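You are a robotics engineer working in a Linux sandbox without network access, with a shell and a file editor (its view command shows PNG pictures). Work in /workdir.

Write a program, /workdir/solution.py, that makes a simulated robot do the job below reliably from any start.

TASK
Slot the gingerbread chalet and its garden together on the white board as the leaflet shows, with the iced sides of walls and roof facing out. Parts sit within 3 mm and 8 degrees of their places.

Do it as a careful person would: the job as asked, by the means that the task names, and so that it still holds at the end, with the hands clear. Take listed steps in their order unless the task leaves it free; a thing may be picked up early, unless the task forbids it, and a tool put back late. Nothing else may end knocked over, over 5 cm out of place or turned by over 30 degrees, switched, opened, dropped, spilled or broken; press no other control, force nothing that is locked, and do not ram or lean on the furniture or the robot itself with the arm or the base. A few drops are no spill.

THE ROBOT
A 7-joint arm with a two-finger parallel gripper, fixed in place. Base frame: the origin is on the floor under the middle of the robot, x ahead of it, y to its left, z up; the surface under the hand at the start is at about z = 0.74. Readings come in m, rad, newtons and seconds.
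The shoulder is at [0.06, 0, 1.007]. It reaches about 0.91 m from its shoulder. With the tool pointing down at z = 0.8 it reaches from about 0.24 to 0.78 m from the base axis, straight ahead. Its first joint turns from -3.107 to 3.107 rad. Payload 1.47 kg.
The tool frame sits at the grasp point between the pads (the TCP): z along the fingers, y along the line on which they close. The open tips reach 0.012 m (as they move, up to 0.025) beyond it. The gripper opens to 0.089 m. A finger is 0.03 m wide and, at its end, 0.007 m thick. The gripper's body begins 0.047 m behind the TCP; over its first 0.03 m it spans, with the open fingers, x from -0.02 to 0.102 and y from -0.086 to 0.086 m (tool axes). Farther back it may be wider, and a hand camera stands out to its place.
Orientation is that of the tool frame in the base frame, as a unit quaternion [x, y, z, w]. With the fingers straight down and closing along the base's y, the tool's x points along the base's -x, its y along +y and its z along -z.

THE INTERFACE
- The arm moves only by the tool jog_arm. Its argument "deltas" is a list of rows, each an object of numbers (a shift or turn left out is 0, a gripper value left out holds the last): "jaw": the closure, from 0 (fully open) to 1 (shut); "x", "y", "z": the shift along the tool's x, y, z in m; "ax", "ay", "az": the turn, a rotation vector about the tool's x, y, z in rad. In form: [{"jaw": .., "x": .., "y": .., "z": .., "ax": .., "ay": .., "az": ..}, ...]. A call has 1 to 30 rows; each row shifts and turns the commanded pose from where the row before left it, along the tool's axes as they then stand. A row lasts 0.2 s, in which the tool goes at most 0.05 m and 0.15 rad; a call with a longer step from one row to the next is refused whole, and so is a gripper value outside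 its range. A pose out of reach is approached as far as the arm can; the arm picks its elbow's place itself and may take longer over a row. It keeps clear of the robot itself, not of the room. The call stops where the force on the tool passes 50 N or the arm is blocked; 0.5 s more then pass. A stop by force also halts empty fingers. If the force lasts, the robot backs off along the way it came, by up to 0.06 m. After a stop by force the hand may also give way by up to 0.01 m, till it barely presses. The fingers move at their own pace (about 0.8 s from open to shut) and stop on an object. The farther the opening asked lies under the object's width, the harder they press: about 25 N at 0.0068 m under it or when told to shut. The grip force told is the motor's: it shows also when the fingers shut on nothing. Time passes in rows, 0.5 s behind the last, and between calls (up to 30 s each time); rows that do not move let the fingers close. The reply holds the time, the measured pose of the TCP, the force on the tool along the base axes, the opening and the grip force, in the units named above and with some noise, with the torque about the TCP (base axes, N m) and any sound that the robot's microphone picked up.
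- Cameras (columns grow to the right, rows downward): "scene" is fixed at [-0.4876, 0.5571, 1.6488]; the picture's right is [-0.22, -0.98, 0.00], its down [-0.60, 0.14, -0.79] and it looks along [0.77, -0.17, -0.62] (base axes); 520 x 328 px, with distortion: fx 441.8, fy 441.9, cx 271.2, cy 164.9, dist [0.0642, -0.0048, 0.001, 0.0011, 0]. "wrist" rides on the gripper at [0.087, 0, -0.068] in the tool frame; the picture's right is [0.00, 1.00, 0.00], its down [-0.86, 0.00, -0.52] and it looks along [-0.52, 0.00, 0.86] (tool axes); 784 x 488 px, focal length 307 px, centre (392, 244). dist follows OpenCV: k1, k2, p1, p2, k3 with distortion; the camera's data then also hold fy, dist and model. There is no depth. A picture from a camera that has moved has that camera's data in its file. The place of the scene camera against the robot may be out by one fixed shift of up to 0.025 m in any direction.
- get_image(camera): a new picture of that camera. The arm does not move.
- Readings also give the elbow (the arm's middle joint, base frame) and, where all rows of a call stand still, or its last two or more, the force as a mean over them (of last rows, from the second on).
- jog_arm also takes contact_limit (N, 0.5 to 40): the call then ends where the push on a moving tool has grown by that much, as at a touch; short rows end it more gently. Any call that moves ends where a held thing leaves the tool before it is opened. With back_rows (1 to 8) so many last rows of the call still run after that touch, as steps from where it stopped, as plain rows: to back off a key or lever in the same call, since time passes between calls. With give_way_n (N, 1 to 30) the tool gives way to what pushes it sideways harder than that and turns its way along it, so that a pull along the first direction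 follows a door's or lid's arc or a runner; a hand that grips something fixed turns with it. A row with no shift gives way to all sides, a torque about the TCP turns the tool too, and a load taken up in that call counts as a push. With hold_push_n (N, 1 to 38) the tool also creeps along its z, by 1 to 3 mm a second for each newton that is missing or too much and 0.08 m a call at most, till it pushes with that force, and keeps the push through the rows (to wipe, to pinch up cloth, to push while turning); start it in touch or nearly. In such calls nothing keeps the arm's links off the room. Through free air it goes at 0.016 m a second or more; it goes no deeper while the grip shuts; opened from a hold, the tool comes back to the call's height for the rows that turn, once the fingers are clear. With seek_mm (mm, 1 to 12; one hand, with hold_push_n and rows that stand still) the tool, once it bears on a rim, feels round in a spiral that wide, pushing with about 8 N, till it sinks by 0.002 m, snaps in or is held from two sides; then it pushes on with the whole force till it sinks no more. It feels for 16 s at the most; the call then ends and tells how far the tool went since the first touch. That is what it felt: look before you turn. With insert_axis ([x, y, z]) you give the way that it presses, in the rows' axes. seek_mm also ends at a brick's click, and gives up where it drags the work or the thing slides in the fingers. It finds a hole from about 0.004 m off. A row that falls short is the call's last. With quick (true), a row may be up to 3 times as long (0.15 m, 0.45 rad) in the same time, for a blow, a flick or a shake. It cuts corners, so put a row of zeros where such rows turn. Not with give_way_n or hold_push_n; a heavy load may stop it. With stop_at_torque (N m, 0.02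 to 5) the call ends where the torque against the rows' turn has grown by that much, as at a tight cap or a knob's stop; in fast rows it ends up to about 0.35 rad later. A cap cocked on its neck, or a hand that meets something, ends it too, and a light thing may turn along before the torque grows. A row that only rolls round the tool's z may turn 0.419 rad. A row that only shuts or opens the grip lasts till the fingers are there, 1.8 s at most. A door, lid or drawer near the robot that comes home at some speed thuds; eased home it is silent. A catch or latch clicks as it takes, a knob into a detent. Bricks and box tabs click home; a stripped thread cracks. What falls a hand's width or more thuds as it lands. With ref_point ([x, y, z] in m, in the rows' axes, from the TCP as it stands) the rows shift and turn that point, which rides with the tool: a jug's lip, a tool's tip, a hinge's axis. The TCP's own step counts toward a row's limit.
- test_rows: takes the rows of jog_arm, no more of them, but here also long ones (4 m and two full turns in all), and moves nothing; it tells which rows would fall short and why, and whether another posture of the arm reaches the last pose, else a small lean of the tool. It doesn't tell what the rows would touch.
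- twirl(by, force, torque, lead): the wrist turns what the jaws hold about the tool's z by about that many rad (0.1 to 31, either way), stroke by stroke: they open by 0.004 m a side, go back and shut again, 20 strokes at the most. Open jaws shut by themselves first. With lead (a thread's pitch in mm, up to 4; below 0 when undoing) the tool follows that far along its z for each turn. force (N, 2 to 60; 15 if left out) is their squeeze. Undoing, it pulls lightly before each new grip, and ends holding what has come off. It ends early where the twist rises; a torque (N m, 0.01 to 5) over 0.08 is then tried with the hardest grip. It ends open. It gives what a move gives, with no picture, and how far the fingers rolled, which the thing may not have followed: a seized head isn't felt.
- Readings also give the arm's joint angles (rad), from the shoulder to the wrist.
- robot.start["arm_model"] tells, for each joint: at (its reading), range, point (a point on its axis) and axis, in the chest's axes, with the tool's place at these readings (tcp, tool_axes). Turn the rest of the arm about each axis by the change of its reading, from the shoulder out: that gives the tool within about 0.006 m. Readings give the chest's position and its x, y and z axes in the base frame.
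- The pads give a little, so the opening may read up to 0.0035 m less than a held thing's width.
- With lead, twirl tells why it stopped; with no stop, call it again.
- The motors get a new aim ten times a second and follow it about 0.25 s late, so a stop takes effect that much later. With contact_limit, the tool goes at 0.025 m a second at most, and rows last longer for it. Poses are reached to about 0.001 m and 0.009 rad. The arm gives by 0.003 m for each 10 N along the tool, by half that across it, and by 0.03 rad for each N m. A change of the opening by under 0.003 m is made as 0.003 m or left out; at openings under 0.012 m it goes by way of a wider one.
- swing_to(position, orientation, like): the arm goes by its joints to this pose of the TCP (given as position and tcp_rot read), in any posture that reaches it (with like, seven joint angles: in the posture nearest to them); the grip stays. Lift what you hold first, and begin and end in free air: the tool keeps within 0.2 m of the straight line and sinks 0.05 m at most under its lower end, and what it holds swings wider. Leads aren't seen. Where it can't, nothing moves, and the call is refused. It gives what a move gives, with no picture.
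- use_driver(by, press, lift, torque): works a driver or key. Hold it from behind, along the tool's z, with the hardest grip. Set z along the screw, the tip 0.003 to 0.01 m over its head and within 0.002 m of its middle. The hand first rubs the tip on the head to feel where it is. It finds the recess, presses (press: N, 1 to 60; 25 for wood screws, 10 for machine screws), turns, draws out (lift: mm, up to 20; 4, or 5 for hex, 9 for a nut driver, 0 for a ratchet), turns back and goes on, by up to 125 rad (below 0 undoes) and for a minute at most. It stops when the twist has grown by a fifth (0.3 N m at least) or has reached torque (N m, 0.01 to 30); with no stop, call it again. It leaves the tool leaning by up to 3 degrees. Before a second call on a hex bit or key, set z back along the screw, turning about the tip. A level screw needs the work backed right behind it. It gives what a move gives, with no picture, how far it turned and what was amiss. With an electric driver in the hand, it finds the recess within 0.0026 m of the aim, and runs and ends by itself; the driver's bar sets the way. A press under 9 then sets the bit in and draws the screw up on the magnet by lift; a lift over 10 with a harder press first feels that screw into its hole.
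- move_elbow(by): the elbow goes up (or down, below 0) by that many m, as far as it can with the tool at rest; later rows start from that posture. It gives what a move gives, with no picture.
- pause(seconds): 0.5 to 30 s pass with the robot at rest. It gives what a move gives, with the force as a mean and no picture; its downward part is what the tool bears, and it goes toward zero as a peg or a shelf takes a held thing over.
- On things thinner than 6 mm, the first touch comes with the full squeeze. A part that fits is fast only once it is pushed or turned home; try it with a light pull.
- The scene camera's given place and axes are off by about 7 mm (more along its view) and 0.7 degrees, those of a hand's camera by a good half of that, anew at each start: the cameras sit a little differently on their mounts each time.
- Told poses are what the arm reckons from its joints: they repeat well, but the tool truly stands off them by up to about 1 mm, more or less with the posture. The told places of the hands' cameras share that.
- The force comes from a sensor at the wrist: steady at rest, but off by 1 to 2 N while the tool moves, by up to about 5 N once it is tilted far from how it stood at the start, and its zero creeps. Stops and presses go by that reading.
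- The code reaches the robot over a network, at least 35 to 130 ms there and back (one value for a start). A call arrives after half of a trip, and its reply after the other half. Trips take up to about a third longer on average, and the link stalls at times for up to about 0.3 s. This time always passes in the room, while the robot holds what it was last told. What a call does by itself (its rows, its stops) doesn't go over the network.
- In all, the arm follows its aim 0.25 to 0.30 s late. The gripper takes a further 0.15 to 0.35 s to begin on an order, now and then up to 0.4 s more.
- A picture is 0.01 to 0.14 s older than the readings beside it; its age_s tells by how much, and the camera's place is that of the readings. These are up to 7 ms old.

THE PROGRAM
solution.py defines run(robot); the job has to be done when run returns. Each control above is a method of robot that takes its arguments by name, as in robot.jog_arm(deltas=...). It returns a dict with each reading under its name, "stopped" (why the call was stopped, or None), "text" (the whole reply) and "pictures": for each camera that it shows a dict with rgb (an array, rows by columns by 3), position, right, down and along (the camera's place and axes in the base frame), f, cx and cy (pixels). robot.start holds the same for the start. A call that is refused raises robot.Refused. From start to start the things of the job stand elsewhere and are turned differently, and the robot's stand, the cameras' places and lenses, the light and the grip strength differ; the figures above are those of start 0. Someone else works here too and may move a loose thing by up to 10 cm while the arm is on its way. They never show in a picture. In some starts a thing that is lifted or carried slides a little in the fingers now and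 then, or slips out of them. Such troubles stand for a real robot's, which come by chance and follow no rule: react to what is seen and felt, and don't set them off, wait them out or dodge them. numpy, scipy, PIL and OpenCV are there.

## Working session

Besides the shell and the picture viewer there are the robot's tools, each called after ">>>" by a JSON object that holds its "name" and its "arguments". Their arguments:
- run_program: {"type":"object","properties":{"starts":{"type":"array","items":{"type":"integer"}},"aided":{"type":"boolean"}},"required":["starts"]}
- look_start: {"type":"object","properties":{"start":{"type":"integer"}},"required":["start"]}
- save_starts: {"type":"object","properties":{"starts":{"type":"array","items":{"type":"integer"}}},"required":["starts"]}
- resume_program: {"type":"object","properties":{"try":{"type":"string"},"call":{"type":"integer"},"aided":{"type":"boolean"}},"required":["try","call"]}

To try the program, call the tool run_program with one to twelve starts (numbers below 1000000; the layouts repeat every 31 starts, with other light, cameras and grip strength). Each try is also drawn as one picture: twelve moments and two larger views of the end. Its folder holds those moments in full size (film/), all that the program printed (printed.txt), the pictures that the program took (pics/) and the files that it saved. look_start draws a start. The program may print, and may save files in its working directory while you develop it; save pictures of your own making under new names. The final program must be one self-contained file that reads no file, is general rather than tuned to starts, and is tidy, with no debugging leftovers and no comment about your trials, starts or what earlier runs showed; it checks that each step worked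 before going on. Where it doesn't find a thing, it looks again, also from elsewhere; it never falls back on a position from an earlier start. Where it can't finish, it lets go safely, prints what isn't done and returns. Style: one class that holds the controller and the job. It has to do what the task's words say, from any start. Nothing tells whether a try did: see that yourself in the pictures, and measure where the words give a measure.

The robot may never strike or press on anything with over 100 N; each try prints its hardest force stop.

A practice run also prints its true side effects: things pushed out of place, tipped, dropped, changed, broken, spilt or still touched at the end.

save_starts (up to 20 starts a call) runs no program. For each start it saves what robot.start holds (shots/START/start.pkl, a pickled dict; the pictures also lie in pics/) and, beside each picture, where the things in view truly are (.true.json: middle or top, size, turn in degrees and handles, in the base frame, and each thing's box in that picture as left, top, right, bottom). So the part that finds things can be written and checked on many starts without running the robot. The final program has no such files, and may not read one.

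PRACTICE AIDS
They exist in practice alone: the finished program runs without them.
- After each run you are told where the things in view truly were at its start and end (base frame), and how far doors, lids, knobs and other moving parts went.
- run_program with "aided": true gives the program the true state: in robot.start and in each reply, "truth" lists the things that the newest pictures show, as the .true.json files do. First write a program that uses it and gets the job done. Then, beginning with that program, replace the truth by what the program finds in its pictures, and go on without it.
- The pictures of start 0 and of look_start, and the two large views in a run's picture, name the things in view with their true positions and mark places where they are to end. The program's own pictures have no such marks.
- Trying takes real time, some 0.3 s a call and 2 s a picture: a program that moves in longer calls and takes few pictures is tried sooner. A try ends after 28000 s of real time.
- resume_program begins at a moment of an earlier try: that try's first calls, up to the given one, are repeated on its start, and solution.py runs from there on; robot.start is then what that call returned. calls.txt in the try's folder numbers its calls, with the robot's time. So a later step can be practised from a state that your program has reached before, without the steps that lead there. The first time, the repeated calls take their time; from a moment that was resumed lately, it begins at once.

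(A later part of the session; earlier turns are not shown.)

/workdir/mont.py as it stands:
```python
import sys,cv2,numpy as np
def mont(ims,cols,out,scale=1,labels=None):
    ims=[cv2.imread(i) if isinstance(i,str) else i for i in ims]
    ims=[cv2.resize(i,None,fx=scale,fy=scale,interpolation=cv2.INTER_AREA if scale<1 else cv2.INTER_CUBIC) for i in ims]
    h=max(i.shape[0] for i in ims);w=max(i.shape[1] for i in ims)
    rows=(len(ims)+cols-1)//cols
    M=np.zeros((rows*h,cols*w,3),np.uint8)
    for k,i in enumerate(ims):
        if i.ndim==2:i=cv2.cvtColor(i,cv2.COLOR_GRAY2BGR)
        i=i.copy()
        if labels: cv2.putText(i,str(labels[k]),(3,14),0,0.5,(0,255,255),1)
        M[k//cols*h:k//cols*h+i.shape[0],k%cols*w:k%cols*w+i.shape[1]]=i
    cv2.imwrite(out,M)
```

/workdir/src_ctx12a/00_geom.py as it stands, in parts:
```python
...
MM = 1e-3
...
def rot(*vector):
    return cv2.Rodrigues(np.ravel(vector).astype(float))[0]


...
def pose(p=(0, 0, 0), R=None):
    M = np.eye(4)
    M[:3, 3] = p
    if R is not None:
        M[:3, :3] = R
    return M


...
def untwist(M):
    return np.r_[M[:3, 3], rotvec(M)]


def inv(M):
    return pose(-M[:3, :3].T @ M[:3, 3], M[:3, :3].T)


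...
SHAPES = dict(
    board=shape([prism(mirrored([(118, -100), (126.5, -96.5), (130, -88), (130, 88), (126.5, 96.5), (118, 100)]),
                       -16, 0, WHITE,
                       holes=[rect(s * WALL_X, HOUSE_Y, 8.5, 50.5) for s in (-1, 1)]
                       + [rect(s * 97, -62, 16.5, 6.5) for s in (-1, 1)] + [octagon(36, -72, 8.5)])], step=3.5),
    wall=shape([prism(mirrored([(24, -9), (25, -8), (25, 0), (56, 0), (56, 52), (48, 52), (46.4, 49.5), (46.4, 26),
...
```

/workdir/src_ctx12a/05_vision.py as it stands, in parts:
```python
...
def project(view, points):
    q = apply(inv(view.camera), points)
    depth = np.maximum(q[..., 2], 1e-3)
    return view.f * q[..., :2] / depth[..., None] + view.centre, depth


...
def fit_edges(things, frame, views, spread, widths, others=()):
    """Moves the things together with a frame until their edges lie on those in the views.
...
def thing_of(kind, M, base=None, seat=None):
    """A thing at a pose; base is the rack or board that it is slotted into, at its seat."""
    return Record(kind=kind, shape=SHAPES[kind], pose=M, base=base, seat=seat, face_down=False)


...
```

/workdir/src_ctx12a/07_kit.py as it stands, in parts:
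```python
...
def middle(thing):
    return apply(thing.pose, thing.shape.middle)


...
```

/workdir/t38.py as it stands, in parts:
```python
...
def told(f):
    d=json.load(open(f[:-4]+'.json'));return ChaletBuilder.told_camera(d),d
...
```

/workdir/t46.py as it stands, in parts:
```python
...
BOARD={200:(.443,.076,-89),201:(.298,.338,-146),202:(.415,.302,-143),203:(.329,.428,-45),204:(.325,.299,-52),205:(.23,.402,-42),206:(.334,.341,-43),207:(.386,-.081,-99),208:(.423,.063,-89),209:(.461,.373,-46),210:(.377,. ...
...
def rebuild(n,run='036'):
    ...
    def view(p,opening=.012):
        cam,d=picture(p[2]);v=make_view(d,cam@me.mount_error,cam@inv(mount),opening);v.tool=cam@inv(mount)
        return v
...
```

```bash
cd /workdir; cat pm.py; ls runs/041_start316/pics | wc -l; grep -c get_image runs/041_start316/calls.txt; head -3 runs/041_start316/calls.txt; ls runs/041_start316/pics | head -4
```

```text
import glob,os,sys,re,cv2,numpy as np
from mont import mont
def pics(run):
    fs=sorted(glob.glob(f'/workdir/runs/{run}/pics/*.png'),key=lambda f:int(os.path.basename(f).split('_')[0]))
    cs=[l.split() for l in open(f'/workdir/runs/{run}/calls.txt') if 'get_image' in l]
    fs=fs[-len(cs):]
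    return [(int(c[0]),float(c[1]),f) for c,f in zip(cs,fs)]
if __name__=='__main__':
    run,t0,t1=sys.argv[1],float(sys.argv[2]),float(sys.argv[3]);s=float(sys.argv[4]) if len(sys.argv)>4 else .4
    every=int(sys.argv[5]) if len(sys.argv)>5 else 1
    P=[p for p in pics(run) if t0<=p[1]<=t1][::every]
    ims=[np.clip(cv2.imread(p[2])*1.4,0,255).astype(np.uint8) for p in P]
    mont(ims,max(1,int(1600/(784*s))),'/workdir/v/a.png',s,[f'{p[0]}@{p[1]}' for p in P]);print(len(P))
954
475
1 0.8 s jog_arm
2 2.2 s swing_to
3 3.6 s swing_to
000_scene.json
000_scene.png
000_wrist.json
000_wrist.png
```

View /workdir/runs/041_start316/film.png

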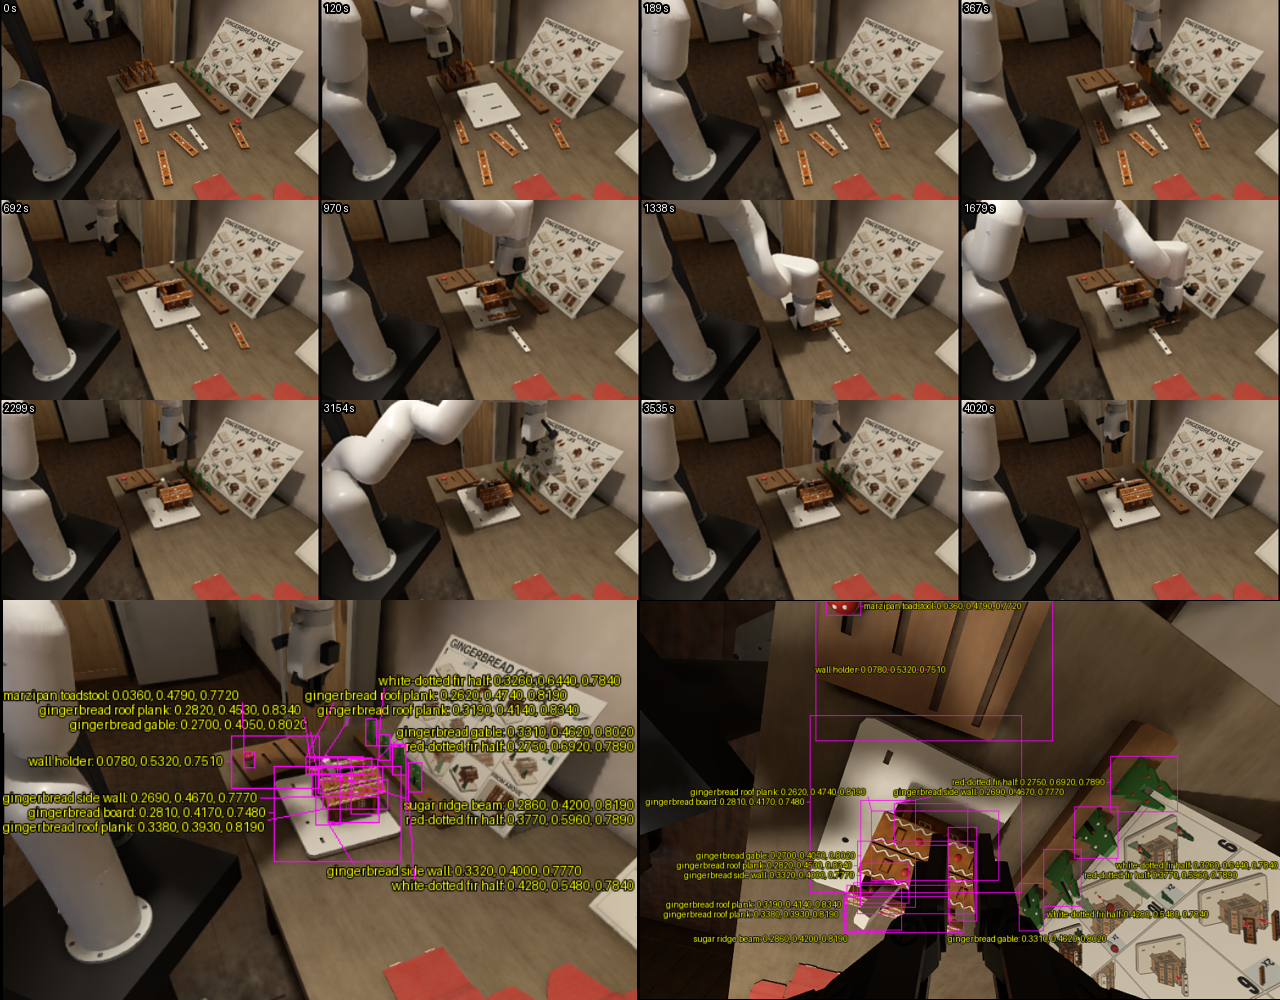

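```bash
cd /workdir && python3 pm.py 041_start316 1700 2300 0.25 1
```

```text
83
```

View /workdir/v/a.png

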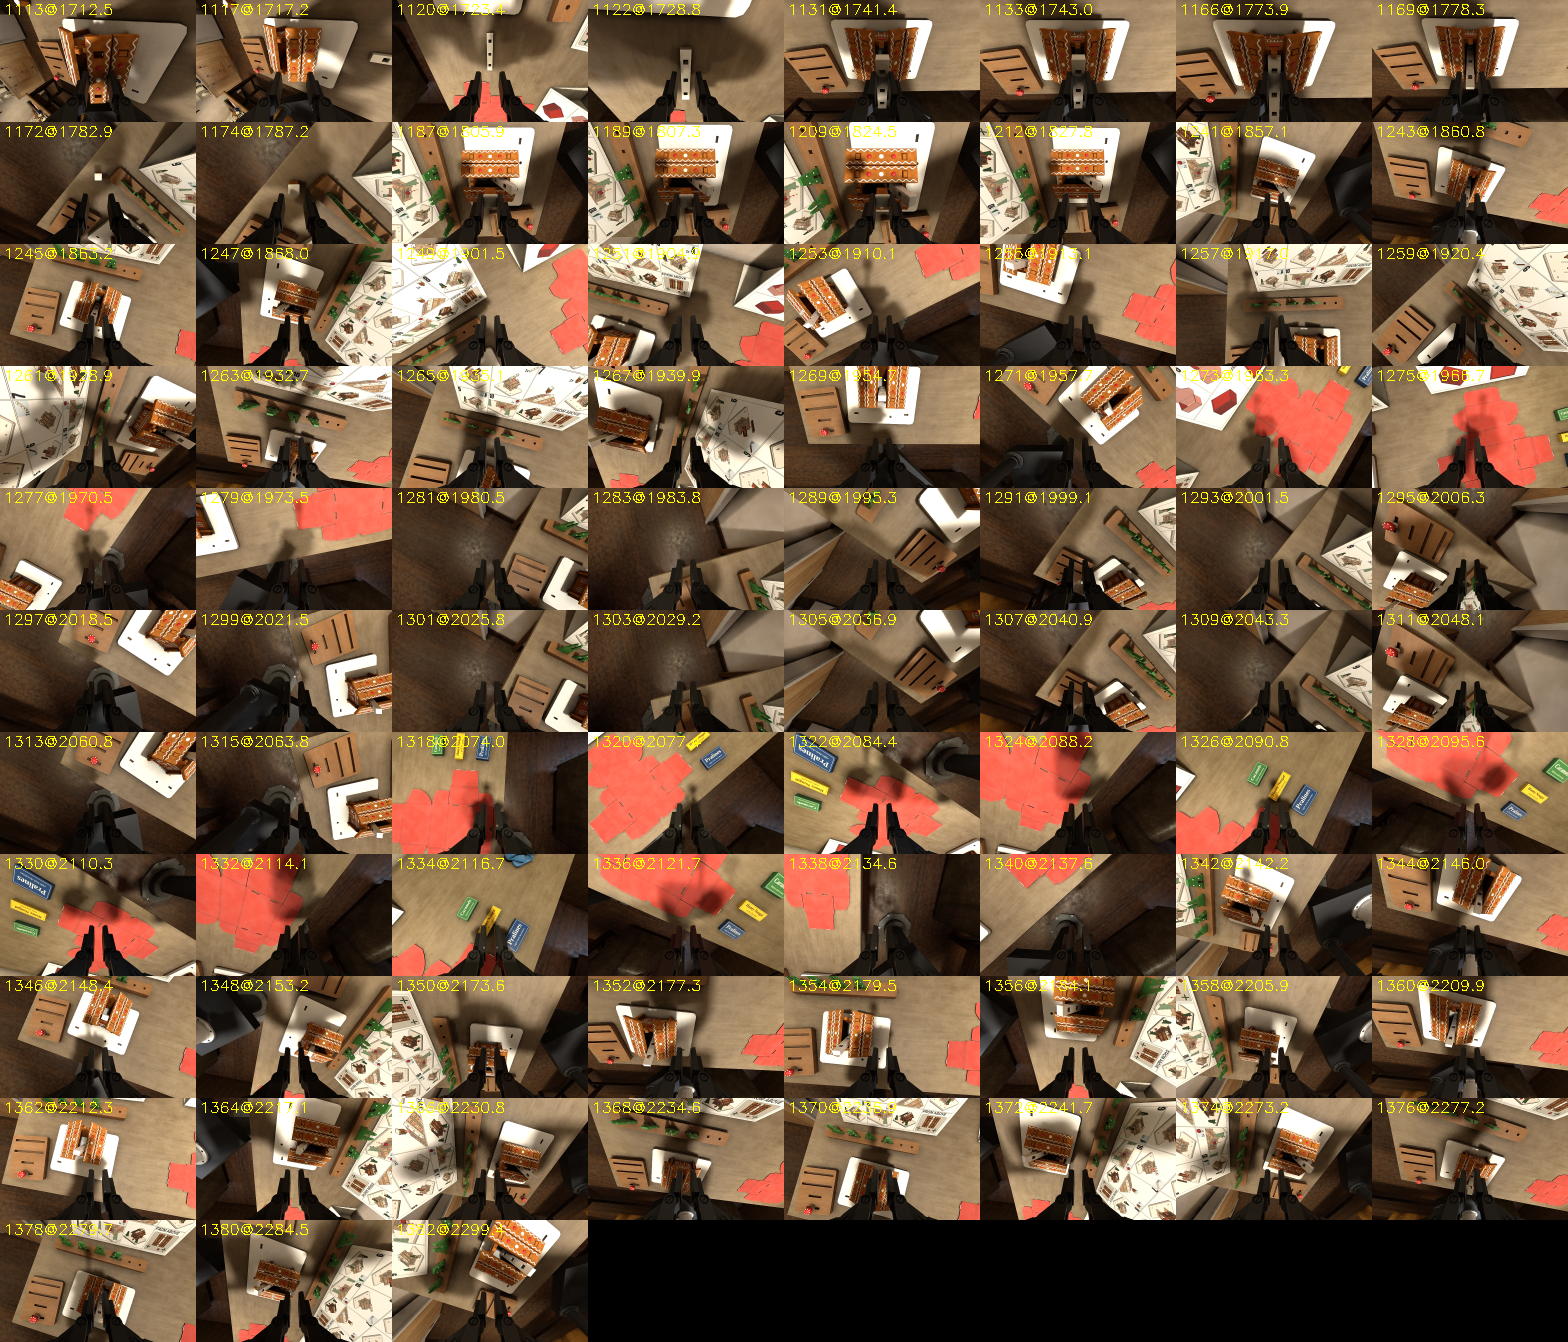

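```bash
cd /workdir && python3 pm.py 041_start316 1720 1780 1 1; cat t46.py; cat t38.py | head -30
```

```text
6
from t38 import *
from t44 import feats
BOARD={200:(.443,.076,-89),201:(.298,.338,-146),202:(.415,.302,-143),203:(.329,.428,-45),204:(.325,.299,-52),205:(.23,.402,-42),206:(.334,.341,-43),207:(.386,-.081,-99),208:(.423,.063,-89),209:(.461,.373,-46),210:(.377,.357,-46),211:(.287,.383,140)}
def picture(f):
    cam,d=told(f);d['rgb']=cv2.imread(f)[...,::-1].copy();return cam,d
def rebuild(n,run='036'):
    P=[p for p in pics(f'{run}_start{n}') if 'wrist' in p[2]]
    x,y,a=BOARD[n];B=thing_of('board',pose([x,y,.756],rot(0,0,np.radians(a))))
    me=ChaletBuilder.__new__(ChaletBuilder);me.board=B;me.things=[B];me.mount_error=np.eye(4);me.log=lambda *a:None;me.versus=lambda t:''
    def view(p,opening=.012):
        cam,d=picture(p[2]);v=make_view(d,cam@me.mount_error,cam@inv(mount),opening);v.tool=cam@inv(mount)
        return v
    V=[view(p) for p in P[:8]];me.white=white_of(V[0]);me.calibrate(V)
    me.view=lambda p,opening=.012:read_colours(view(p,opening),me.white);me.P=P
    return me
if __name__=='__main__':
  for n in range(200,211):
    me=rebuild(n)
    for name,kind,seats in STEPS:
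        for s in seats: me.things.append(thing_of(kind,me.board.pose@s,me.board,s))
    V=[me.view(p) for p in me.P[-4:]];me.close_views=lambda p:V
    bad=me.inspect();c=[t for t in me.things if t.kind=='chimney'][0]
    print(n,[t.kind for t in bad],'share',round(colour_share(c,V,without(me.things,[c])),2),'support',' '.join('%.2f'%feats(t.kind,t.pose,V,without(me.things,[t]))['support'] for t in me.things[5:]),flush=True)
from dev import *
import json
from pm import pics
def told(f):
    d=json.load(open(f[:-4]+'.json'));return ChaletBuilder.told_camera(d),d
s0=pickle.load(open('/workdir/shots/0/start.pkl','rb'))
mount=inv(pose(s0['position'],Rotation.from_quat(s0['tcp_rot']).as_matrix()))@ChaletBuilder.told_camera(s0['pictures']['wrist'])
if __name__=='__main__':
  for c,t,f in pics('036_start206'):
    if 1080<t<1135:
        M=told(f)[0]@inv(mount)
        print(c,t,M[:3,3].round(3),'z',M[:3,2].round(2),'chimney top in tool',(apply(inv(M),[0.351,0.360,0.880])*1000).round())
  P=[p for p in pics('036_start206') if p[0] in(934,937,950,952)]
  ims=[cv2.imread(p[2]) for p in P]
  mont([ims[0][150:370,280:500],ims[1][260:480,100:320],ims[2][230:450,390:610],ims[3][268:488,564:784]],4,'/workdir/v/a.png',1.8)
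```

View /workdir/v/a.png

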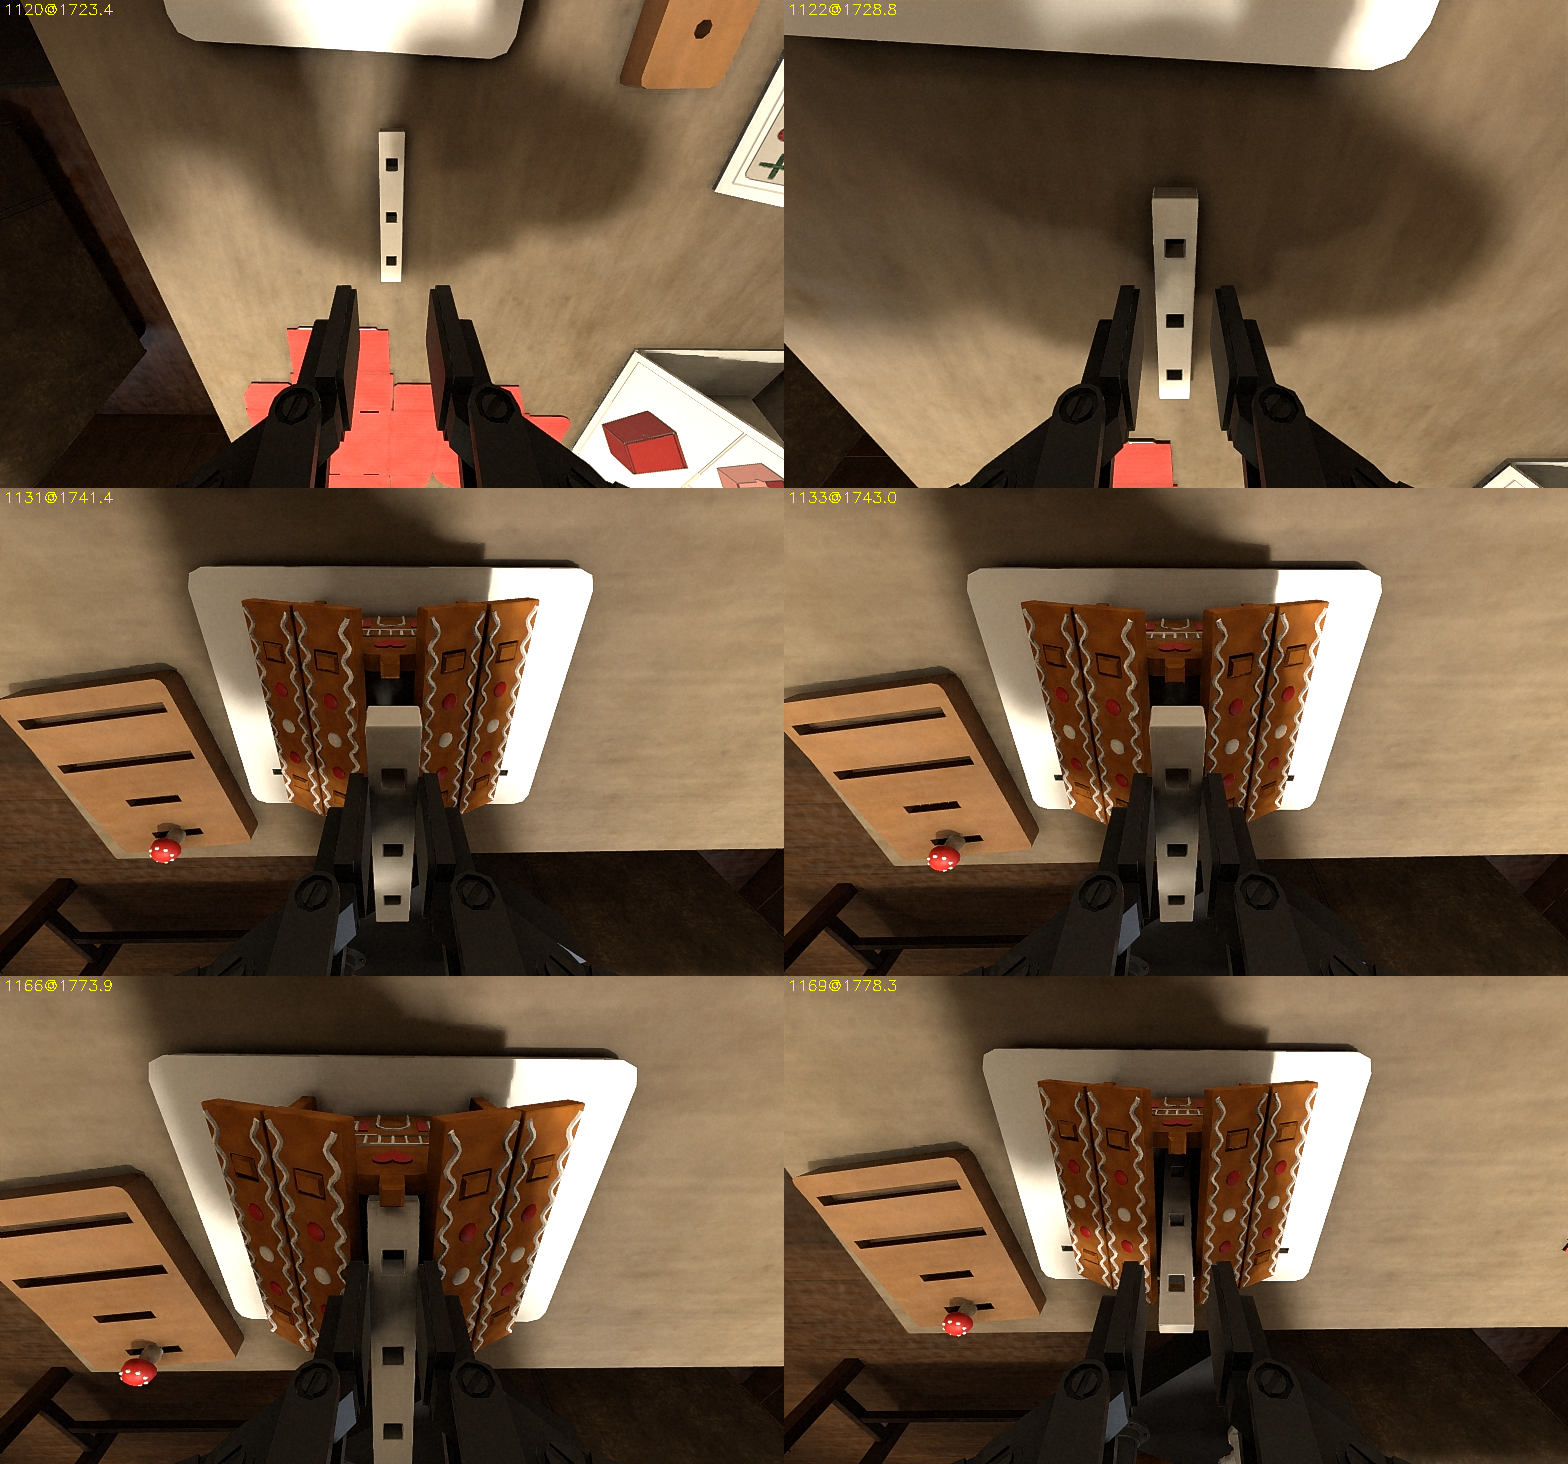

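```bash
cd /workdir && cat src/05_vision.py | sed -n 1,215p
```

```text
def make_view(picture, camera, hand=None, opening=FULL):
    """A picture with its camera's pose; what the fingers hide is marked as unseen."""
    rgb, f, centre = picture["rgb"], picture["f"], np.array([picture["cx"], picture["cy"]])
    if picture.get("dist") is not None:
        lens = np.array([[f, 0, centre[0]], [0, picture.get("fy", f), centre[1]], [0, 0, 1]])
        rgb = cv2.undistort(rgb, lens, np.array(picture["dist"], float))
    view = Record(rgb=rgb, camera=camera, f=f, centre=centre, looks=None,
                  smooth=cv2.GaussianBlur(rgb.astype(np.float32), (0, 0), 0.6))
    hidden = np.zeros(rgb.shape[:2], np.uint8)
    for box in hand_boxes(opening)[:8] if hand is not None else ():
        corners = project(view, apply(hand, list(itertools.product(*box.T))))[0]
        cv2.fillConvexPoly(hidden, cv2.convexHull(np.round(corners).astype(np.int32)), 1)
    hidden[[0, -1]] = hidden[:, [0, -1]] = 1
    view.seen = cv2.dilate(hidden, np.ones((5, 5), np.uint8)) == 0
    return view


def project(view, points):
    q = apply(inv(view.camera), points)
    depth = np.maximum(q[..., 2], 1e-3)
    return view.f * q[..., :2] / depth[..., None] + view.centre, depth


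def pixels(image, uv, *channel):
    """The nearest pixels; places off the picture give its rim."""
    column, row = (np.clip(uv[..., k] + 0.5, 0, image.shape[1 - k] - 1).astype(np.int32) for k in (0, 1))
    return image[(row, column, *channel)]


def unhidden(eye, points, things):
    """Which of the points have a free line to the eye."""
    free, rays = np.ones(len(points), bool), unit(points - eye)
    for thing in things:
        back = inv(thing.pose)
        near = free & (norm(np.cross(rays, apply(thing.pose, thing.shape.middle) - eye)) < thing.shape.radius + MM)
        for solid in thing.shape.solids if near.any() else ():
            free[near] &= ~blocked(solid, apply(back, eye), apply(back, points[near]))
    return free


def in_sight(view, points, things):
    """Which of the points the view shows, with these things in the way."""
    return pixels(view.seen, project(view, points)[0]) & unhidden(view.camera[:3, 3], points, things)


def visible_edges(view, things, others=()):
    """Samples of the edges that the view shows: point, direction, and the outward normal if on an outline."""
    eye = view.camera[:3, 3]
    e = np.vstack([t.shape.edges @ t.pose[:3, :3].T + np.outer([1, 0, 0, 0], t.pose[:3, 3]) for t in things])
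    sight = unit(eye - e[:, 0])
    front = (sight[:, None] * e[:, 2:]).sum(2) > 0
    outline, normal, corner = front[:, 0] != front[:, 1], np.cross(sight, e[:, 1]), e[:, 2] + e[:, 3]
    keep = (outline | (front.all(1) & ((e[:, 2] * e[:, 3]).sum(1) < 0.6))) & (norm(normal) > 0.25)
    keep[keep] = in_sight(view, (e[:, 0] + 0.1 * MM * corner)[keep], list(things) + list(others))
    outward = unit(normal) * (np.sign((normal * corner).sum(1)) * outline)[:, None]
    return e[keep, 0], e[keep, 1], outward[keep]


def edge_matches(view, points, directions, width):
    """The strongest colour steps across each edge, within a width in metres or a few pixels."""
    uv, depth = project(view, points)
    along = unit(project(view, points + 0.1 * MM * directions)[0] - uv)
    across = along[:, ::-1] * [-1, 1]
    reach = float(np.clip(width * view.f / np.median(depth), 2.0, 30.0))
    steps = np.arange(-np.ceil(reach) - 1, np.ceil(reach) + 1.1, 0.5)
    line = uv[:, None] + steps[:, None] * across[:, None]
    profile = sum(cv2.remap(view.smooth, (line + s * along[:, None]).astype(np.float32), None, cv2.INTER_CUBIC)
                  for s in (-1.0, 0.0, 1.0)) / 3
    change = profile[:, 2:] - profile[:, :-2]
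    grey = change.mean(2)
    slope = np.sqrt(grey ** 2 + 2 * ((change - grey[..., None]) ** 2).sum(2))
    a, b, c = slope[:, :-2], slope[:, 1:-1], slope[:, 2:]
    strength = b / (profile[:, 2:-2].mean(2) + 40) * (b > a) * (b >= c) * pixels(view.seen, line[:, 2:-2])
    offset = steps[2:-2] + 0.25 * (a - c) / np.minimum(a - 2 * b + c, -1e-6)
    best = np.argsort(-strength, 1)[:, :4]
    strength, offset = np.take_along_axis(strength, best, 1), np.take_along_axis(offset, best, 1)
    return Record(across=across, reach=reach, weight=np.clip((strength - 0.025) / 0.1, 0, 1),
                  found=(uv * across).sum(1)[:, None] + np.clip(offset, -99, 99))


def moved(things, change):
    return [thing_of(t.kind, change @ t.pose) for t in things]


def fit_edges(things, frame, views, spread, widths, others=()):
    """Moves the things together with a frame until their edges lie on those in the views.

    The spread says how far each of the frame's six coordinates is expected to be off.  Outlines may look
    a little swollen or shrunk, which must not be taken for nearness."""
    now, swell, stiffness = frame, 0.0, np.diag(np.r_[spread, 0.3 * MM] ** -2.0)
    information, hits = stiffness, []
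    for width in widths:
        sets = []
        for view in views:
            points, directions, outward = visible_edges(view, moved(things, now @ inv(frame)), others)
            if len(points) >= 8:
                sorts = np.c_[norm(outward) > 0, np.abs(directions @ now[:3, 1]) > 0.7]
                match = edge_matches(view, points + swell * outward, directions, width)
                sets.append((view, apply(inv(now), points), outward @ now[:3, :3], sorts, match))
        for narrowing in (0.6, 0.5, 0.4, 0.3, 0.25, 0.25):
            information, pull, hits = stiffness.copy(), -stiffness @ np.r_[untwist(inv(frame) @ now), swell], []
            for view, local, side, sorts, match in sets:
                uv, depth = project(view, apply(now, local + swell * side))
                miss = match.found - (uv * match.across).sum(1)[:, None]
                sigma = max(narrowing * match.reach, 0.55)
                weight = match.weight * np.exp(-0.5 * (miss / sigma) ** 2)
                hits.append(np.c_[weight.max(1) > 0.1, sorts])
                weight /= (weight.sum(1, keepdims=True) + 0.25) * sigma ** 2 * 4
                slope = np.c_[view.f * match.across, -((uv - view.centre) * match.across).sum(1)] / depth[:, None]
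                slope = slope @ view.camera[:3, :3].T @ now[:3, :3]
                slope = np.c_[slope, np.cross(local, slope), (slope * side).sum(1)]
                information += slope.T @ (slope * weight.sum(1)[:, None])
                pull += slope.T @ (weight * miss).sum(1)
            step = np.linalg.solve(information, pull)
            now, swell = now @ twist(step[:6]), swell + step[6]
    hit, outline, crosswise = np.vstack(hits + [np.zeros((0, 3), bool)]).T
    return Record(frame=now, change=now @ inv(frame), covariance=np.linalg.inv(information)[:6, :6],
                  swell=swell,  #DEV
                  count=int(outline.sum()), support=hit[outline].sum() / (outline.sum() + 3),
                  crosswise=hit[crosswise].sum() / (crosswise.sum() + 1))


def hand_eye(sightings, board):
    """The camera's error on its mount and the board's pose, from (told camera, fit of the board) pairs."""
    wobble = np.diag(np.square([0.5 * MM] * 3 + [0.002] * 3))
    weights = [np.linalg.cholesky(np.linalg.inv(fit.covariance + wobble)).T for _, fit in sightings]

    def misfit(x):
        rows = [w @ untwist(inv(told @ twist(x[:6]) @ fit.seen) @ board @ twist(x[6:]))
                for w, (told, fit) in zip(weights, sightings)]
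        return np.r_[np.concatenate(rows), x[:3] / 0.01, x[3:6] / 0.02, x[9:11] / 0.001]

    x = least_squares(misfit, np.zeros(12), loss="soft_l1", f_scale=2.0, x_scale=MM).x
    return twist(x[:6]), board @ twist(x[6:]), np.abs(misfit(x)[:-8]).reshape(-1, 6).max(1)


def chroma(rgb):
    tone = np.log(rgb + 5.0)
    return tone[..., :2] - tone[..., 1:]


def white_of(view):
    """The tint of the brightest things in a view that holds the board."""
    blue = view.smooth[..., 2]
    return np.median(chroma(view.smooth[blue >= np.percentile(blue, 92)]), 0)


def read_colours(view, white):
    """Notes how much each pixel looks like each of the materials."""
    def ramp(x, low, high):
        return np.clip((x - low) / (high - low), 0, 1)

    rgb = cv2.GaussianBlur(view.smooth, (0, 0), 0.7)
    a, b = np.moveaxis(chroma(rgb) - white, 2, 0)
    view.looks = np.dstack([ramp(a + b, 0.8, 1.1) * ramp(b, 0.22, 0.42),
                            ramp(a + b, 0.3, 0.14) * ramp(rgb.mean(2), 45, 80),
                            ramp(b - a, 0.45, 0.85),
                            ramp(a - b, 0.35, 0.65) * ramp(rgb[..., 0], 35, 65),
                            ramp(a + b, 0.42, 0.55) * ramp(a + b, 1.05, 0.85)]).astype(np.float32)
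    view.looks[~view.seen] = -1
    return view


def discounting(view, things):
    """The view with no say on a colour wherever one of the things accounts for that colour."""
    looks = view.looks.copy()
    for thing in things:
        uv, depth = project(view, apply(thing.pose, thing.shape.edges[:, 0]))
        if depth.min() > 0.02:
            covered = cv2.fillConvexPoly(np.zeros(looks.shape[:2], np.uint8), cv2.convexHull(uv.astype(np.int32)), 1)
            covered = cv2.dilate(covered, np.ones((4, 4), np.uint8)) > 0
            for colour in set(thing.shape.face_colours):
                looks[covered, colour] = -1
    return Record(**dict(vars(view), looks=looks))


def spread_out(rows, count):
    """So many of the rows, taken evenly from all of them."""
    return rows[(np.arange(min(count, len(rows))) * 0.6180339887 % 1 * len(rows)).astype(int)]


def probes(things, count, margin):
    """Points that should show a material's colour, and points just off the edges that should not."""
    inner, outer = [], []
    for t in things:
        R, f, e = t.pose[:3, :3].T, t.shape.faces, t.shape.edges[t.shape.outer]
        inner.append(np.c_[apply(t.pose, f[:, 0]), f[:, 1] @ R, f[:, 1] @ R, t.shape.face_colours])
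        halo = e[:, 0] + margin * unit(e[:, 2] + e[:, 3])
        outer.append(np.c_[apply(t.pose, halo), e[:, 2] @ R, e[:, 3] @ R, t.shape.edge_colours[t.shape.outer]])
    inner, outer = np.vstack(inner), np.vstack(outer)
    return spread_out(inner[inner[:, 5] > -0.5], count), spread_out(outer, count)


def colour_score(samples, frames, views, hiding=None):
    """How well the colours in the views agree with the probes, for each of many frames."""
    totals = np.zeros((2, 2, len(frames)))
    for view in views:
        relative = (inv(view.camera) @ frames).astype(np.float32)
        eyes = -np.einsum("kij,ki->kj", relative[:, :3, :3], relative[:, :3, 3])
        for total, rows, is_halo in zip(totals, samples, (False, True)):
            q = relative[:, :3, :3] @ rows[:, :3].T.astype(np.float32) + relative[:, :3, 3:]
            uv = np.moveaxis(view.f * q[:, :2] / np.maximum(q[:, 2:], 1e-3), 1, 2) + view.centre
            front = [eyes @ n.T > (rows[:, :3] * n).sum(1) for n in (rows[:, 3:6], rows[:, 6:9])]
            colours = rows[:, 9].astype(int)
            value = pixels(view.looks, uv, colours)
            used = (front[0] != front[1] if is_halo else front[0]) & (value >= 0)
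            if hiding is not None:
                used[0] &= in_sight(view, apply(frames[0], rows[:, :3] + 0.2 * MM * rows[:, 3:6]), hiding[is_halo])
            weight = used * np.array([1, 0.5, 1, 1, 0.2])[colours]
            total += (weight * value).sum(1), weight.sum(1)
    (shown, inner), (spilt, outer) = totals
    doubt = 0.08 * len(samples[0])
    return shown / (inner + doubt) - (spilt + 0.25 * doubt) / (outer + 0.5 * doubt)
```

```bash
cd /workdir && sed -n 215,330p src/05_vision.py; cat src/08_fallen.py
```

```text
    return shown / (inner + doubt) - (spilt + 0.25 * doubt) / (outer + 0.5 * doubt)


def colour_scores(samples, frames, views, hiding=None):
    batches = (frames[k:k + 3000] for k in range(0, len(frames), 3000))
    return np.concatenate([colour_score(samples, batch, views, hiding) for batch in batches])


def level_frames(places, yaws):
    frames = np.tile(np.eye(4), (len(places), len(yaws), 1, 1))
    frames[..., :3, :3] = Rotation.from_rotvec(np.outer(yaws, UP)).as_matrix()
    frames[..., :3, 3] = places[:, None]
    return frames.reshape(-1, 4, 4)


def grid_around(centre, radius, step):
    span = np.arange(-radius, radius + step / 2, step)
    return centre + np.stack(np.meshgrid(span, span, [0.0]), -1)[:, :, 0]


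def seeds(thing, views, centre, radius, step):
    """Places over which the views show a patch of the thing's colours that is not much wider than the thing."""
    places = grid_around(centre, radius, step)
    points = apply(thing.pose, thing.shape.points)
    lift = UP * (points[:, 2].max() - min(np.ptp(points[:, 2]) / 2, 8 * MM))
    wide = int((np.sort(np.ptp(points, axis=0))[1] * 1.4 + 12 * MM) / step) | 1
    colours = [RED] if RED in thing.shape.face_colours else list(set(thing.shape.face_colours))
    votes, count = 0.0, 0.5
    for view in views:
        value = pixels(view.looks, project(view, places + lift)[0])[..., colours]
        patch = cv2.morphologyEx(np.maximum(value, 0), cv2.MORPH_TOPHAT, np.ones((wide, wide), np.uint8))
        votes = votes + cv2.blur(np.atleast_3d(patch).max(2), (3, 3))
        count = count + (value >= 0).all(2)
    share = (votes / count * (norm((places - SHOULDER)[..., :2]) < 0.91) * (norm(places - centre) < radius)).ravel()
    return places.reshape(-1, 3)[np.argsort(-share)[:min(2000, int((share > 0.2).sum()))]]


def colour_search(things, views, centre, radius, step, turns, keep):
    """Likely level frames for things that are given in such a frame, the best first."""
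    anchor = apply(things[0].pose, things[0].shape.middle)
    if len(things) > 1 and radius < 0.2:
        anchor, places = things[-1].pose[:3, 3], grid_around(centre, radius, step).reshape(-1, 3)
        places = places[norm(places - centre) < radius]
    else:
        places = seeds(things[0], views, centre, radius, step)
    if not len(places):
        return []
    centring = pose(anchor * [-1, -1, 0])
    samples = probes(moved(things, centring), 70, 1.3 * step)
    turn_step = min(1.3 * step / norm(samples[1][:, :2]).max(), PI / 8)
    frames = level_frames(places, np.arange(0, 2 * PI / turns, turn_step))
    score = colour_scores(samples, frames, views)
    nudges = level_frames(grid_around(np.zeros(3), step, step / 2).reshape(-1, 3), np.linspace(-1, 1, 5) * turn_step)
    samples, found = probes(moved(things, centring), 200, step), []
    while len(found) < keep and score.max() > 0.12:
        best = frames[score.argmax()]
        near = best @ nudges
        found.append(near[colour_score(samples, near, views).argmax()] @ centring)
        angle = np.arctan2(frames[:, 1, 0], frames[:, 0, 0]) - np.arctan2(best[1, 0], best[0, 0])
        score[(norm(frames[:, :2, 3] - best[:2, 3]) < max(3 * step, 0.35 * things[0].shape.radius))
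              & (np.abs(wrap(angle * turns)) < turns * 0.5)] = 0
    return found


def merit(things, views, others, fit):
    """Edges and colours taken together: about 0.5 or more for a thing that is really there."""
    if things[-1].kind == "board":
        things, others = things[-1:], list(things[:-1]) + list(others)
    hiding = [list(things) + list(others), list(others)]
    margin = 3.5 * np.median([project(v, things[0].pose[:3, 3])[1] / v.f for v in views])
    return fit.support * colour_score(probes(things, 250, max(margin, 3 * MM)), np.eye(4)[None], views, hiding)[0]


def colour_share(thing, views, others):
    """How much of what the views show of a thing has the colours that it should have."""
    points, normals = np.moveaxis(thing.shape.faces, 1, 0)
    points, normals = apply(thing.pose, points + 0.2 * MM * normals), normals @ thing.pose[:3, :3].T
    looks = []
    for view in views:
        shown = ((unit(view.camera[:3, 3] - points) * normals).sum(1) > 0.2) & in_sight(view, points, [thing] + others)
        looks += list(pixels(view.looks, project(view, points[shown])[0], thing.shape.face_colours[shown]))
    return sum(looks) / max(len(looks), 1)


def thing_of(kind, M, base=None, seat=None):
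    """A thing at a pose; base is the rack or board that it is slotted into, at its seat."""
    return Record(kind=kind, shape=SHAPES[kind], pose=M, base=base, seat=seat, face_down=False)


def resting(kind, R=np.eye(3)):
    """The part turned like that, with its middle over the origin and its lowest point at height zero."""
    shift = -R @ SHAPES[kind].middle
    shift[2] = -(SHAPES[kind].points @ R[2]).min()
    return thing_of(kind, pose(shift, R))


def detect(layout, views, centre, radius, others, keep, loose_height=1.5 * MM):
    """Where the things of the layout, which keep together, may stand: (merit, frame), the best first."""
    step = np.clip(layout[0].shape.radius / 9, 4 * MM, 12 * MM)
    turns = 2 if layout[0].kind in ("plank", "beam", "board") and len(layout) == 1 else 1
    if layout[0].kind in ("chimney", "toadstool") and layout[0].pose[2, 2] > 0.99:
        turns = 4 if layout[0].kind == "chimney" else 16
    views, found = [discounting(view, others) for view in views], []
    for frame in colour_search(layout, views, centre, radius, step, turns, keep):
        things = moved(layout, frame)
        fit = fit_edges(things, frame, views, [step, step, loose_height, 0.004, 0.004, 0.1],
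                        [step, step / 2, 1.5 * MM], others)
        found.append((merit(moved(things, fit.change), views, others, fit), fit.frame))
    return sorted(found, key=lambda entry: -entry[0])


def relief(things, centre, cells):
    """The heights of the things' tops on a square grid about a point of the table."""
    points = cloud(things)
    index = np.round((points[:, :2] - centre[:2]) / CELL).astype(int) + cells
    near = ((index >= 0) & (index <= 2 * cells)).all(1)
    heights = np.full((2 * cells + 1, 2 * cells + 1), centre[2], np.float32)
    np.maximum.at(heights, tuple(index[near].T), points[near, 2])
    return cv2.morphologyEx(heights, cv2.MORPH_CLOSE, np.ones((5, 5), np.uint8))


def settled(part, ground, centre, radius, most_lean):
    """Frames in which a part that is given about its middle comes to rest on the things of the ground."""
    places = grid_around(centre, round(radius / 2 / CELL) * 2 * CELL, 2 * CELL).swapaxes(0, 1)
    span, border = 2 * len(places) - 1, int(part.shape.radius / CELL) + 2
    windows = np.lib.stride_tricks.sliding_window_view(relief(ground, centre, span // 2 + border), (span, span))
    points = cloud([part])
    points = spread_out(points[points[:, 2] < -1.5 * MM], 90)
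    if part.kind in LONG:
        yaws, leans = np.arange(48) * PI / 48, itertools.product(LEANS, LEANS[:7])
    elif abs(part.pose[2, 2]) < 0.9:
        on_edge = part.kind in FIRS and abs(part.pose[2, 1]) < 0.5
        yaws = np.arange(0, 2 * PI, 0.007 / part.shape.radius)
        leans = itertools.product(LEANS[:1 if on_edge else 5], repeat=2)
    else:
        yaws, leans = np.arange(0, 2 * PI / HANDLING[part.kind].spins, 0.007 / part.shape.radius), [(0, 0)]
    leans = sorted((lean for lean in leans if norm(lean) < most_lean), key=norm)
    frames = np.tile(np.eye(4), (len(yaws), *places.shape[:2], 1, 1))
    frames[..., :3, 3] = places + UP
    for frame, yaw in zip(frames, yaws):
        for pitch, roll in leans:
            R = rot(0, 0, yaw) @ rot(0, pitch, 0) @ rot(roll, 0, 0)
            turned = (points @ R.T).astype(np.float32)
            i, j = np.round(turned[:, :2] / CELL).astype(int).T + border
            height = (windows[i, j, ::2, ::2] - turned[:, 2, None, None]).max(0)
            lower = height < frame[..., 2, 3] - 0.3 * MM
            frame[lower, :3, :3], frame[lower, 2, 3] = R, height[lower]
    return frames[:, norm(places - centre) < radius].reshape(-1, 4, 4)


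def fit_loose(part, frame, views, others):
    """Fits a part from a frame near its own; it counts as level unless it fits clearly better askew."""
    def refine(start, tilt, widths):
        return fit_edges(moved([part], start), start, views, [3 * MM] * 3 + [tilt, tilt, 0.1], widths, others)

    askew = refine(refine(frame, 0.1, [5 * MM, 3 * MM, 1.5 * MM]).frame, 0.1, [3 * MM, 1.5 * MM])
    up = askew.frame[:3, 2]
    if up[2] < (0.9 if part.kind in SMALL else 0.992 if part.kind in FIRS else 0.999):
        return askew
    flat = refine(pose(askew.frame[:3, 3], rot(np.cross(up, UP)) @ askew.frame[:3, :3]), 0.004, [3 * MM, 1.5 * MM])
    return flat if flat.support > askew.support - 0.08 else askew


def own_colour(things, frames, views, hiding=None):
    """The share of the things' faces that show their colours: the only sign where the ground is as brown."""
    inner, outer = probes(things, 120, 0.0)
    return colour_scores((inner, outer[:0]), frames, views, hiding) + 0.5


def likely_frames(kind, views, shown, centre, radius, others):
    """Pairs of a part given about its middle and a frame in which the colours suggest that it has come to rest."""
    near = [t for t in others if norm(level(middle(t) - centre)) < radius + t.shape.radius + SHAPES[kind].radius]
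    low = [t for t in near if cloud([t])[:, 2].max() < centre[2] + 0.035]
    grounds = [(low, 1.0), (near, 1.0), (near, 0.28)][:1 if len(low) == len(near) else 3 if kind in LONG else 2]
    for turn, (ground, most_lean) in itertools.product(RESTS.get(kind, []), grounds):
        part = thing_of(kind, pose(-rot(turn) @ SHAPES[kind].middle, rot(turn)))
        frames = settled(part, ground, centre, radius, most_lean)
        if kind in SMALL and ground is near:
            score = (own_colour([part], frames, views) - 0.5) * (frames[:, 2, 3] > centre[2] + ROOF)
        else:
            score = colour_scores(probes([part], 70, 5 * MM), frames, shown)
        if kind == "plank":
            dots = np.swapaxes(frames[:, :3, :3] @ DOTS.T + frames[:, :3, 3:], 1, 2)
            red = np.hstack([pixels(view.looks, project(view, dots)[0], RED) for view in shown])
            score += 0.5 * red.clip(0).sum(1) / ((red >= 0).sum(1) + 1)
        for other in (t for t in others if t.kind == kind):
            score[norm(frames[:, :3, 3] - middle(other)) < 7 * MM] = 0
        for _ in range(12):
            frame = frames[score.argmax()]
            if score.max() < 0.05:
                break
            score[(norm(frames[:, :3, 3] - frame[:3, 3]) < 7 * MM) & (abs(frames[:, :3, 0] @ frame[:3, 0]) > 0.95)] = 0
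            yield part, frame


def detect_loose(kind, views, centre, radius, others, slots):
    """How sure the likeliest pose of a part is, and the part there; it may rest on other things or in a slot."""
    def judge(part, frame):
        fit = fit_loose(part, frame, views, others)
        things = moved([part], fit.frame)
        evidence = merit(things, shown, others, fit)
        if kind in SMALL and fit.frame[2, 3] > centre[2] + ROOF:
            evidence = max(evidence, own_colour(things, np.eye(4)[None], views, [things + others, others])[0] - 0.57)
        new = not any(same(things[0], t) for t in others)
        score = new * min(1.0, 2 * evidence / LEAST_MERIT[kind]) * fit.support / (0.68 if kind in FIRS else 0.72)
        return Record(score=score, things=things, part=part, frame=fit.frame)

    shown, upright = [discounting(view, others) for view in views], thing_of(kind, pose(-SHAPES[kind].middle))
    starts = [(upright, slot @ inv(upright.pose)) for slot in slots]
    tries = [judge(*start) for start in starts + list(likely_frames(kind, views, shown, centre, radius, others))]
    best = max(tries, key=lambda found: found.score, default=Record(score=0.0, things=None))
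    if 0.5 < best.score < 1.15:
        turns = [(0.4, 0, 0), (-0.4, 0, 0), (0, 0.25, 0), (0, -0.25, 0)] + [(PI / 2, 0, 0)] * (kind in LONG)
        tries = [best] + [judge(best.part, best.frame @ pose(R=rot(turn))) for turn in turns]
        best = max(tries, key=lambda found: found.score)
    return best.score, best.things
```

```bash
cd /workdir && cat > t62.py <<'E'
from t46 import *
BOARD.update({316:(.282,.416,-47),312:(.433,.282,32),320:(.394,.306,-43)})
me=rebuild(316,'041')
R=rot(0,0,np.radians(-134+90));beam=thing_of('beam',pose(np.array([.456,.279,.7465])-R@SHAPES['beam'].middle,R))
ims=[]
for p in me.P:
    if p[1]>1730: break
    cam=told(p[2])[0];uv,dep=project(Record(camera=cam,f=307,centre=np.array([392,244])),middle(beam))
    if not(60<uv[0]<720 and 40<uv[1]<300 and dep<.45): continue
    v=me.view(p)
    res=[]
    for s in range(-48,49,4):
        M=beam.pose@pose([s*MM,0,0]);f=fit_edges([thing_of('beam',M)],M,[v],[2.5*MM,2.5*MM,.7*MM,.003,.003,.03],[5*MM,2.5*MM,2*MM,MM]);res.append((f.support+f.crosswise,round(untwist(inv(beam.pose)@f.frame)[0]*1000),round(f.support,2),round(f.crosswise,2)))
    print(p[0],p[1],'best',*max(res)[1:],'| at start pose',*res[12][1:])
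E
python3 t62.py 2>&1 | tail -40; sed -n '/^def load/,/^def show/p' dev.py
```

```text
569 732.5 best 0 0.94 0.89 | at start pose 0 0.94 0.89
575 775.8 best 0 0.97 0.96 | at start pose 0 0.97 0.96
623 828.2 best 8 0.95 0.95 | at start pose -1 0.67 0.19
625 832.0 best 9 0.96 0.98 | at start pose 0 0.64 0.28
627 834.2 best 9 0.96 0.89 | at start pose 0 0.65 0.29
629 838.8 best 8 0.49 0.51 | at start pose 2 0.33 0.27
633 876.7 best 9 0.95 0.9 | at start pose 0 0.66 0.22
681 928.9 best 10 0.96 0.91 | at start pose 1 0.71 0.19
683 932.9 best 10 0.97 0.98 | at start pose 1 0.65 0.28
685 935.0 best 10 0.97 0.91 | at start pose 1 0.65 0.29
687 939.6 best 10 0.68 0.41 | at start pose 1 0.54 0.12
691 977.6 best 11 0.96 0.93 | at start pose 1 0.66 0.26
738 1028.3 best 12 0.95 0.92 | at start pose 2 0.68 0.2
740 1032.3 best 12 0.98 0.96 | at start pose 3 0.64 0.28
742 1034.5 best 12 0.96 0.91 | at start pose 3 0.64 0.29
744 1039.1 best 12 0.58 0.77 | at start pose 2 0.39 0.22
748 1076.8 best 12 0.97 0.96 | at start pose 3 0.63 0.22
796 1128.3 best 12 0.95 0.92 | at start pose 2 0.67 0.2
803 1137.3 best 13 0.97 0.98 | at start pose 3 0.62 0.28
805 1139.5 best 12 0.97 0.91 | at start pose 3 0.63 0.29
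807 1144.1 best 12 0.7 0.84 | at start pose 2 0.45 0.13
811 1181.8 best 12 0.98 0.98 | at start pose 3 0.65 0.25
852 1228.5 best 12 0.97 0.94 | at start pose 2 0.7 0.28
854 1232.5 best 13 0.98 0.98 | at start pose 3 0.62 0.28
856 1234.6 best 12 0.96 0.91 | at start pose 3 0.66 0.29
858 1239.2 best 12 0.78 0.87 | at start pose -1 0.63 0.29
862 1276.8 best 13 0.98 0.98 | at start pose 3 0.64 0.28
933 1352.2 best 12 0.98 0.96 | at start pose 3 0.7 0.41
935 1356.2 best 12 0.92 0.84 | at start pose 3 0.69 0.34
937 1358.2 best 12 0.97 0.95 | at start pose 3 0.68 0.45
943 1402.2 best 13 0.95 0.89 | at start pose 4 0.74 0.35
993 1459.5 best 12 0.97 0.96 | at start pose 2 0.72 0.37
1007 1513.4 best 12 0.97 0.97 | at start pose 3 0.71 0.44
1036 1548.8 best 12 0.97 0.94 | at start pose 2 0.69 0.24
1069 1627.6 best 21 0.97 0.94 | at start pose 2 0.59 0.26
1071 1631.4 best 21 0.84 0.71 | at start pose -1 0.55 0.27
1075 1638.2 best 21 0.96 0.92 | at start pose -3 0.66 0.15
1078 1673.6 best 21 0.98 0.98 | at start pose 3 0.64 0.26
1120 1723.4 best 21 0.97 0.95 | at start pose 3 0.65 0.14
1122 1728.8 best 22 0.95 0.96 | at start pose -1 0.51 0.19
def load(run,k):
    d=pickle.load(open(glob.glob(f'/workdir/runs/{run}/view{k:03d}.pkl')[0],'rb'))
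    v=read_colours(make_view(d,d['camera'],d['tool'],d['opening']),d['white'])
    th=[]
    for kind,M,held,base in d['things']:
        t=thing_of(kind,M);t.held=held;t.basekind=base;th.append(t)
    return d,v,th
def show(run,ks,s=2,crop=None,cols=2,model=True,gain=1.3):
```

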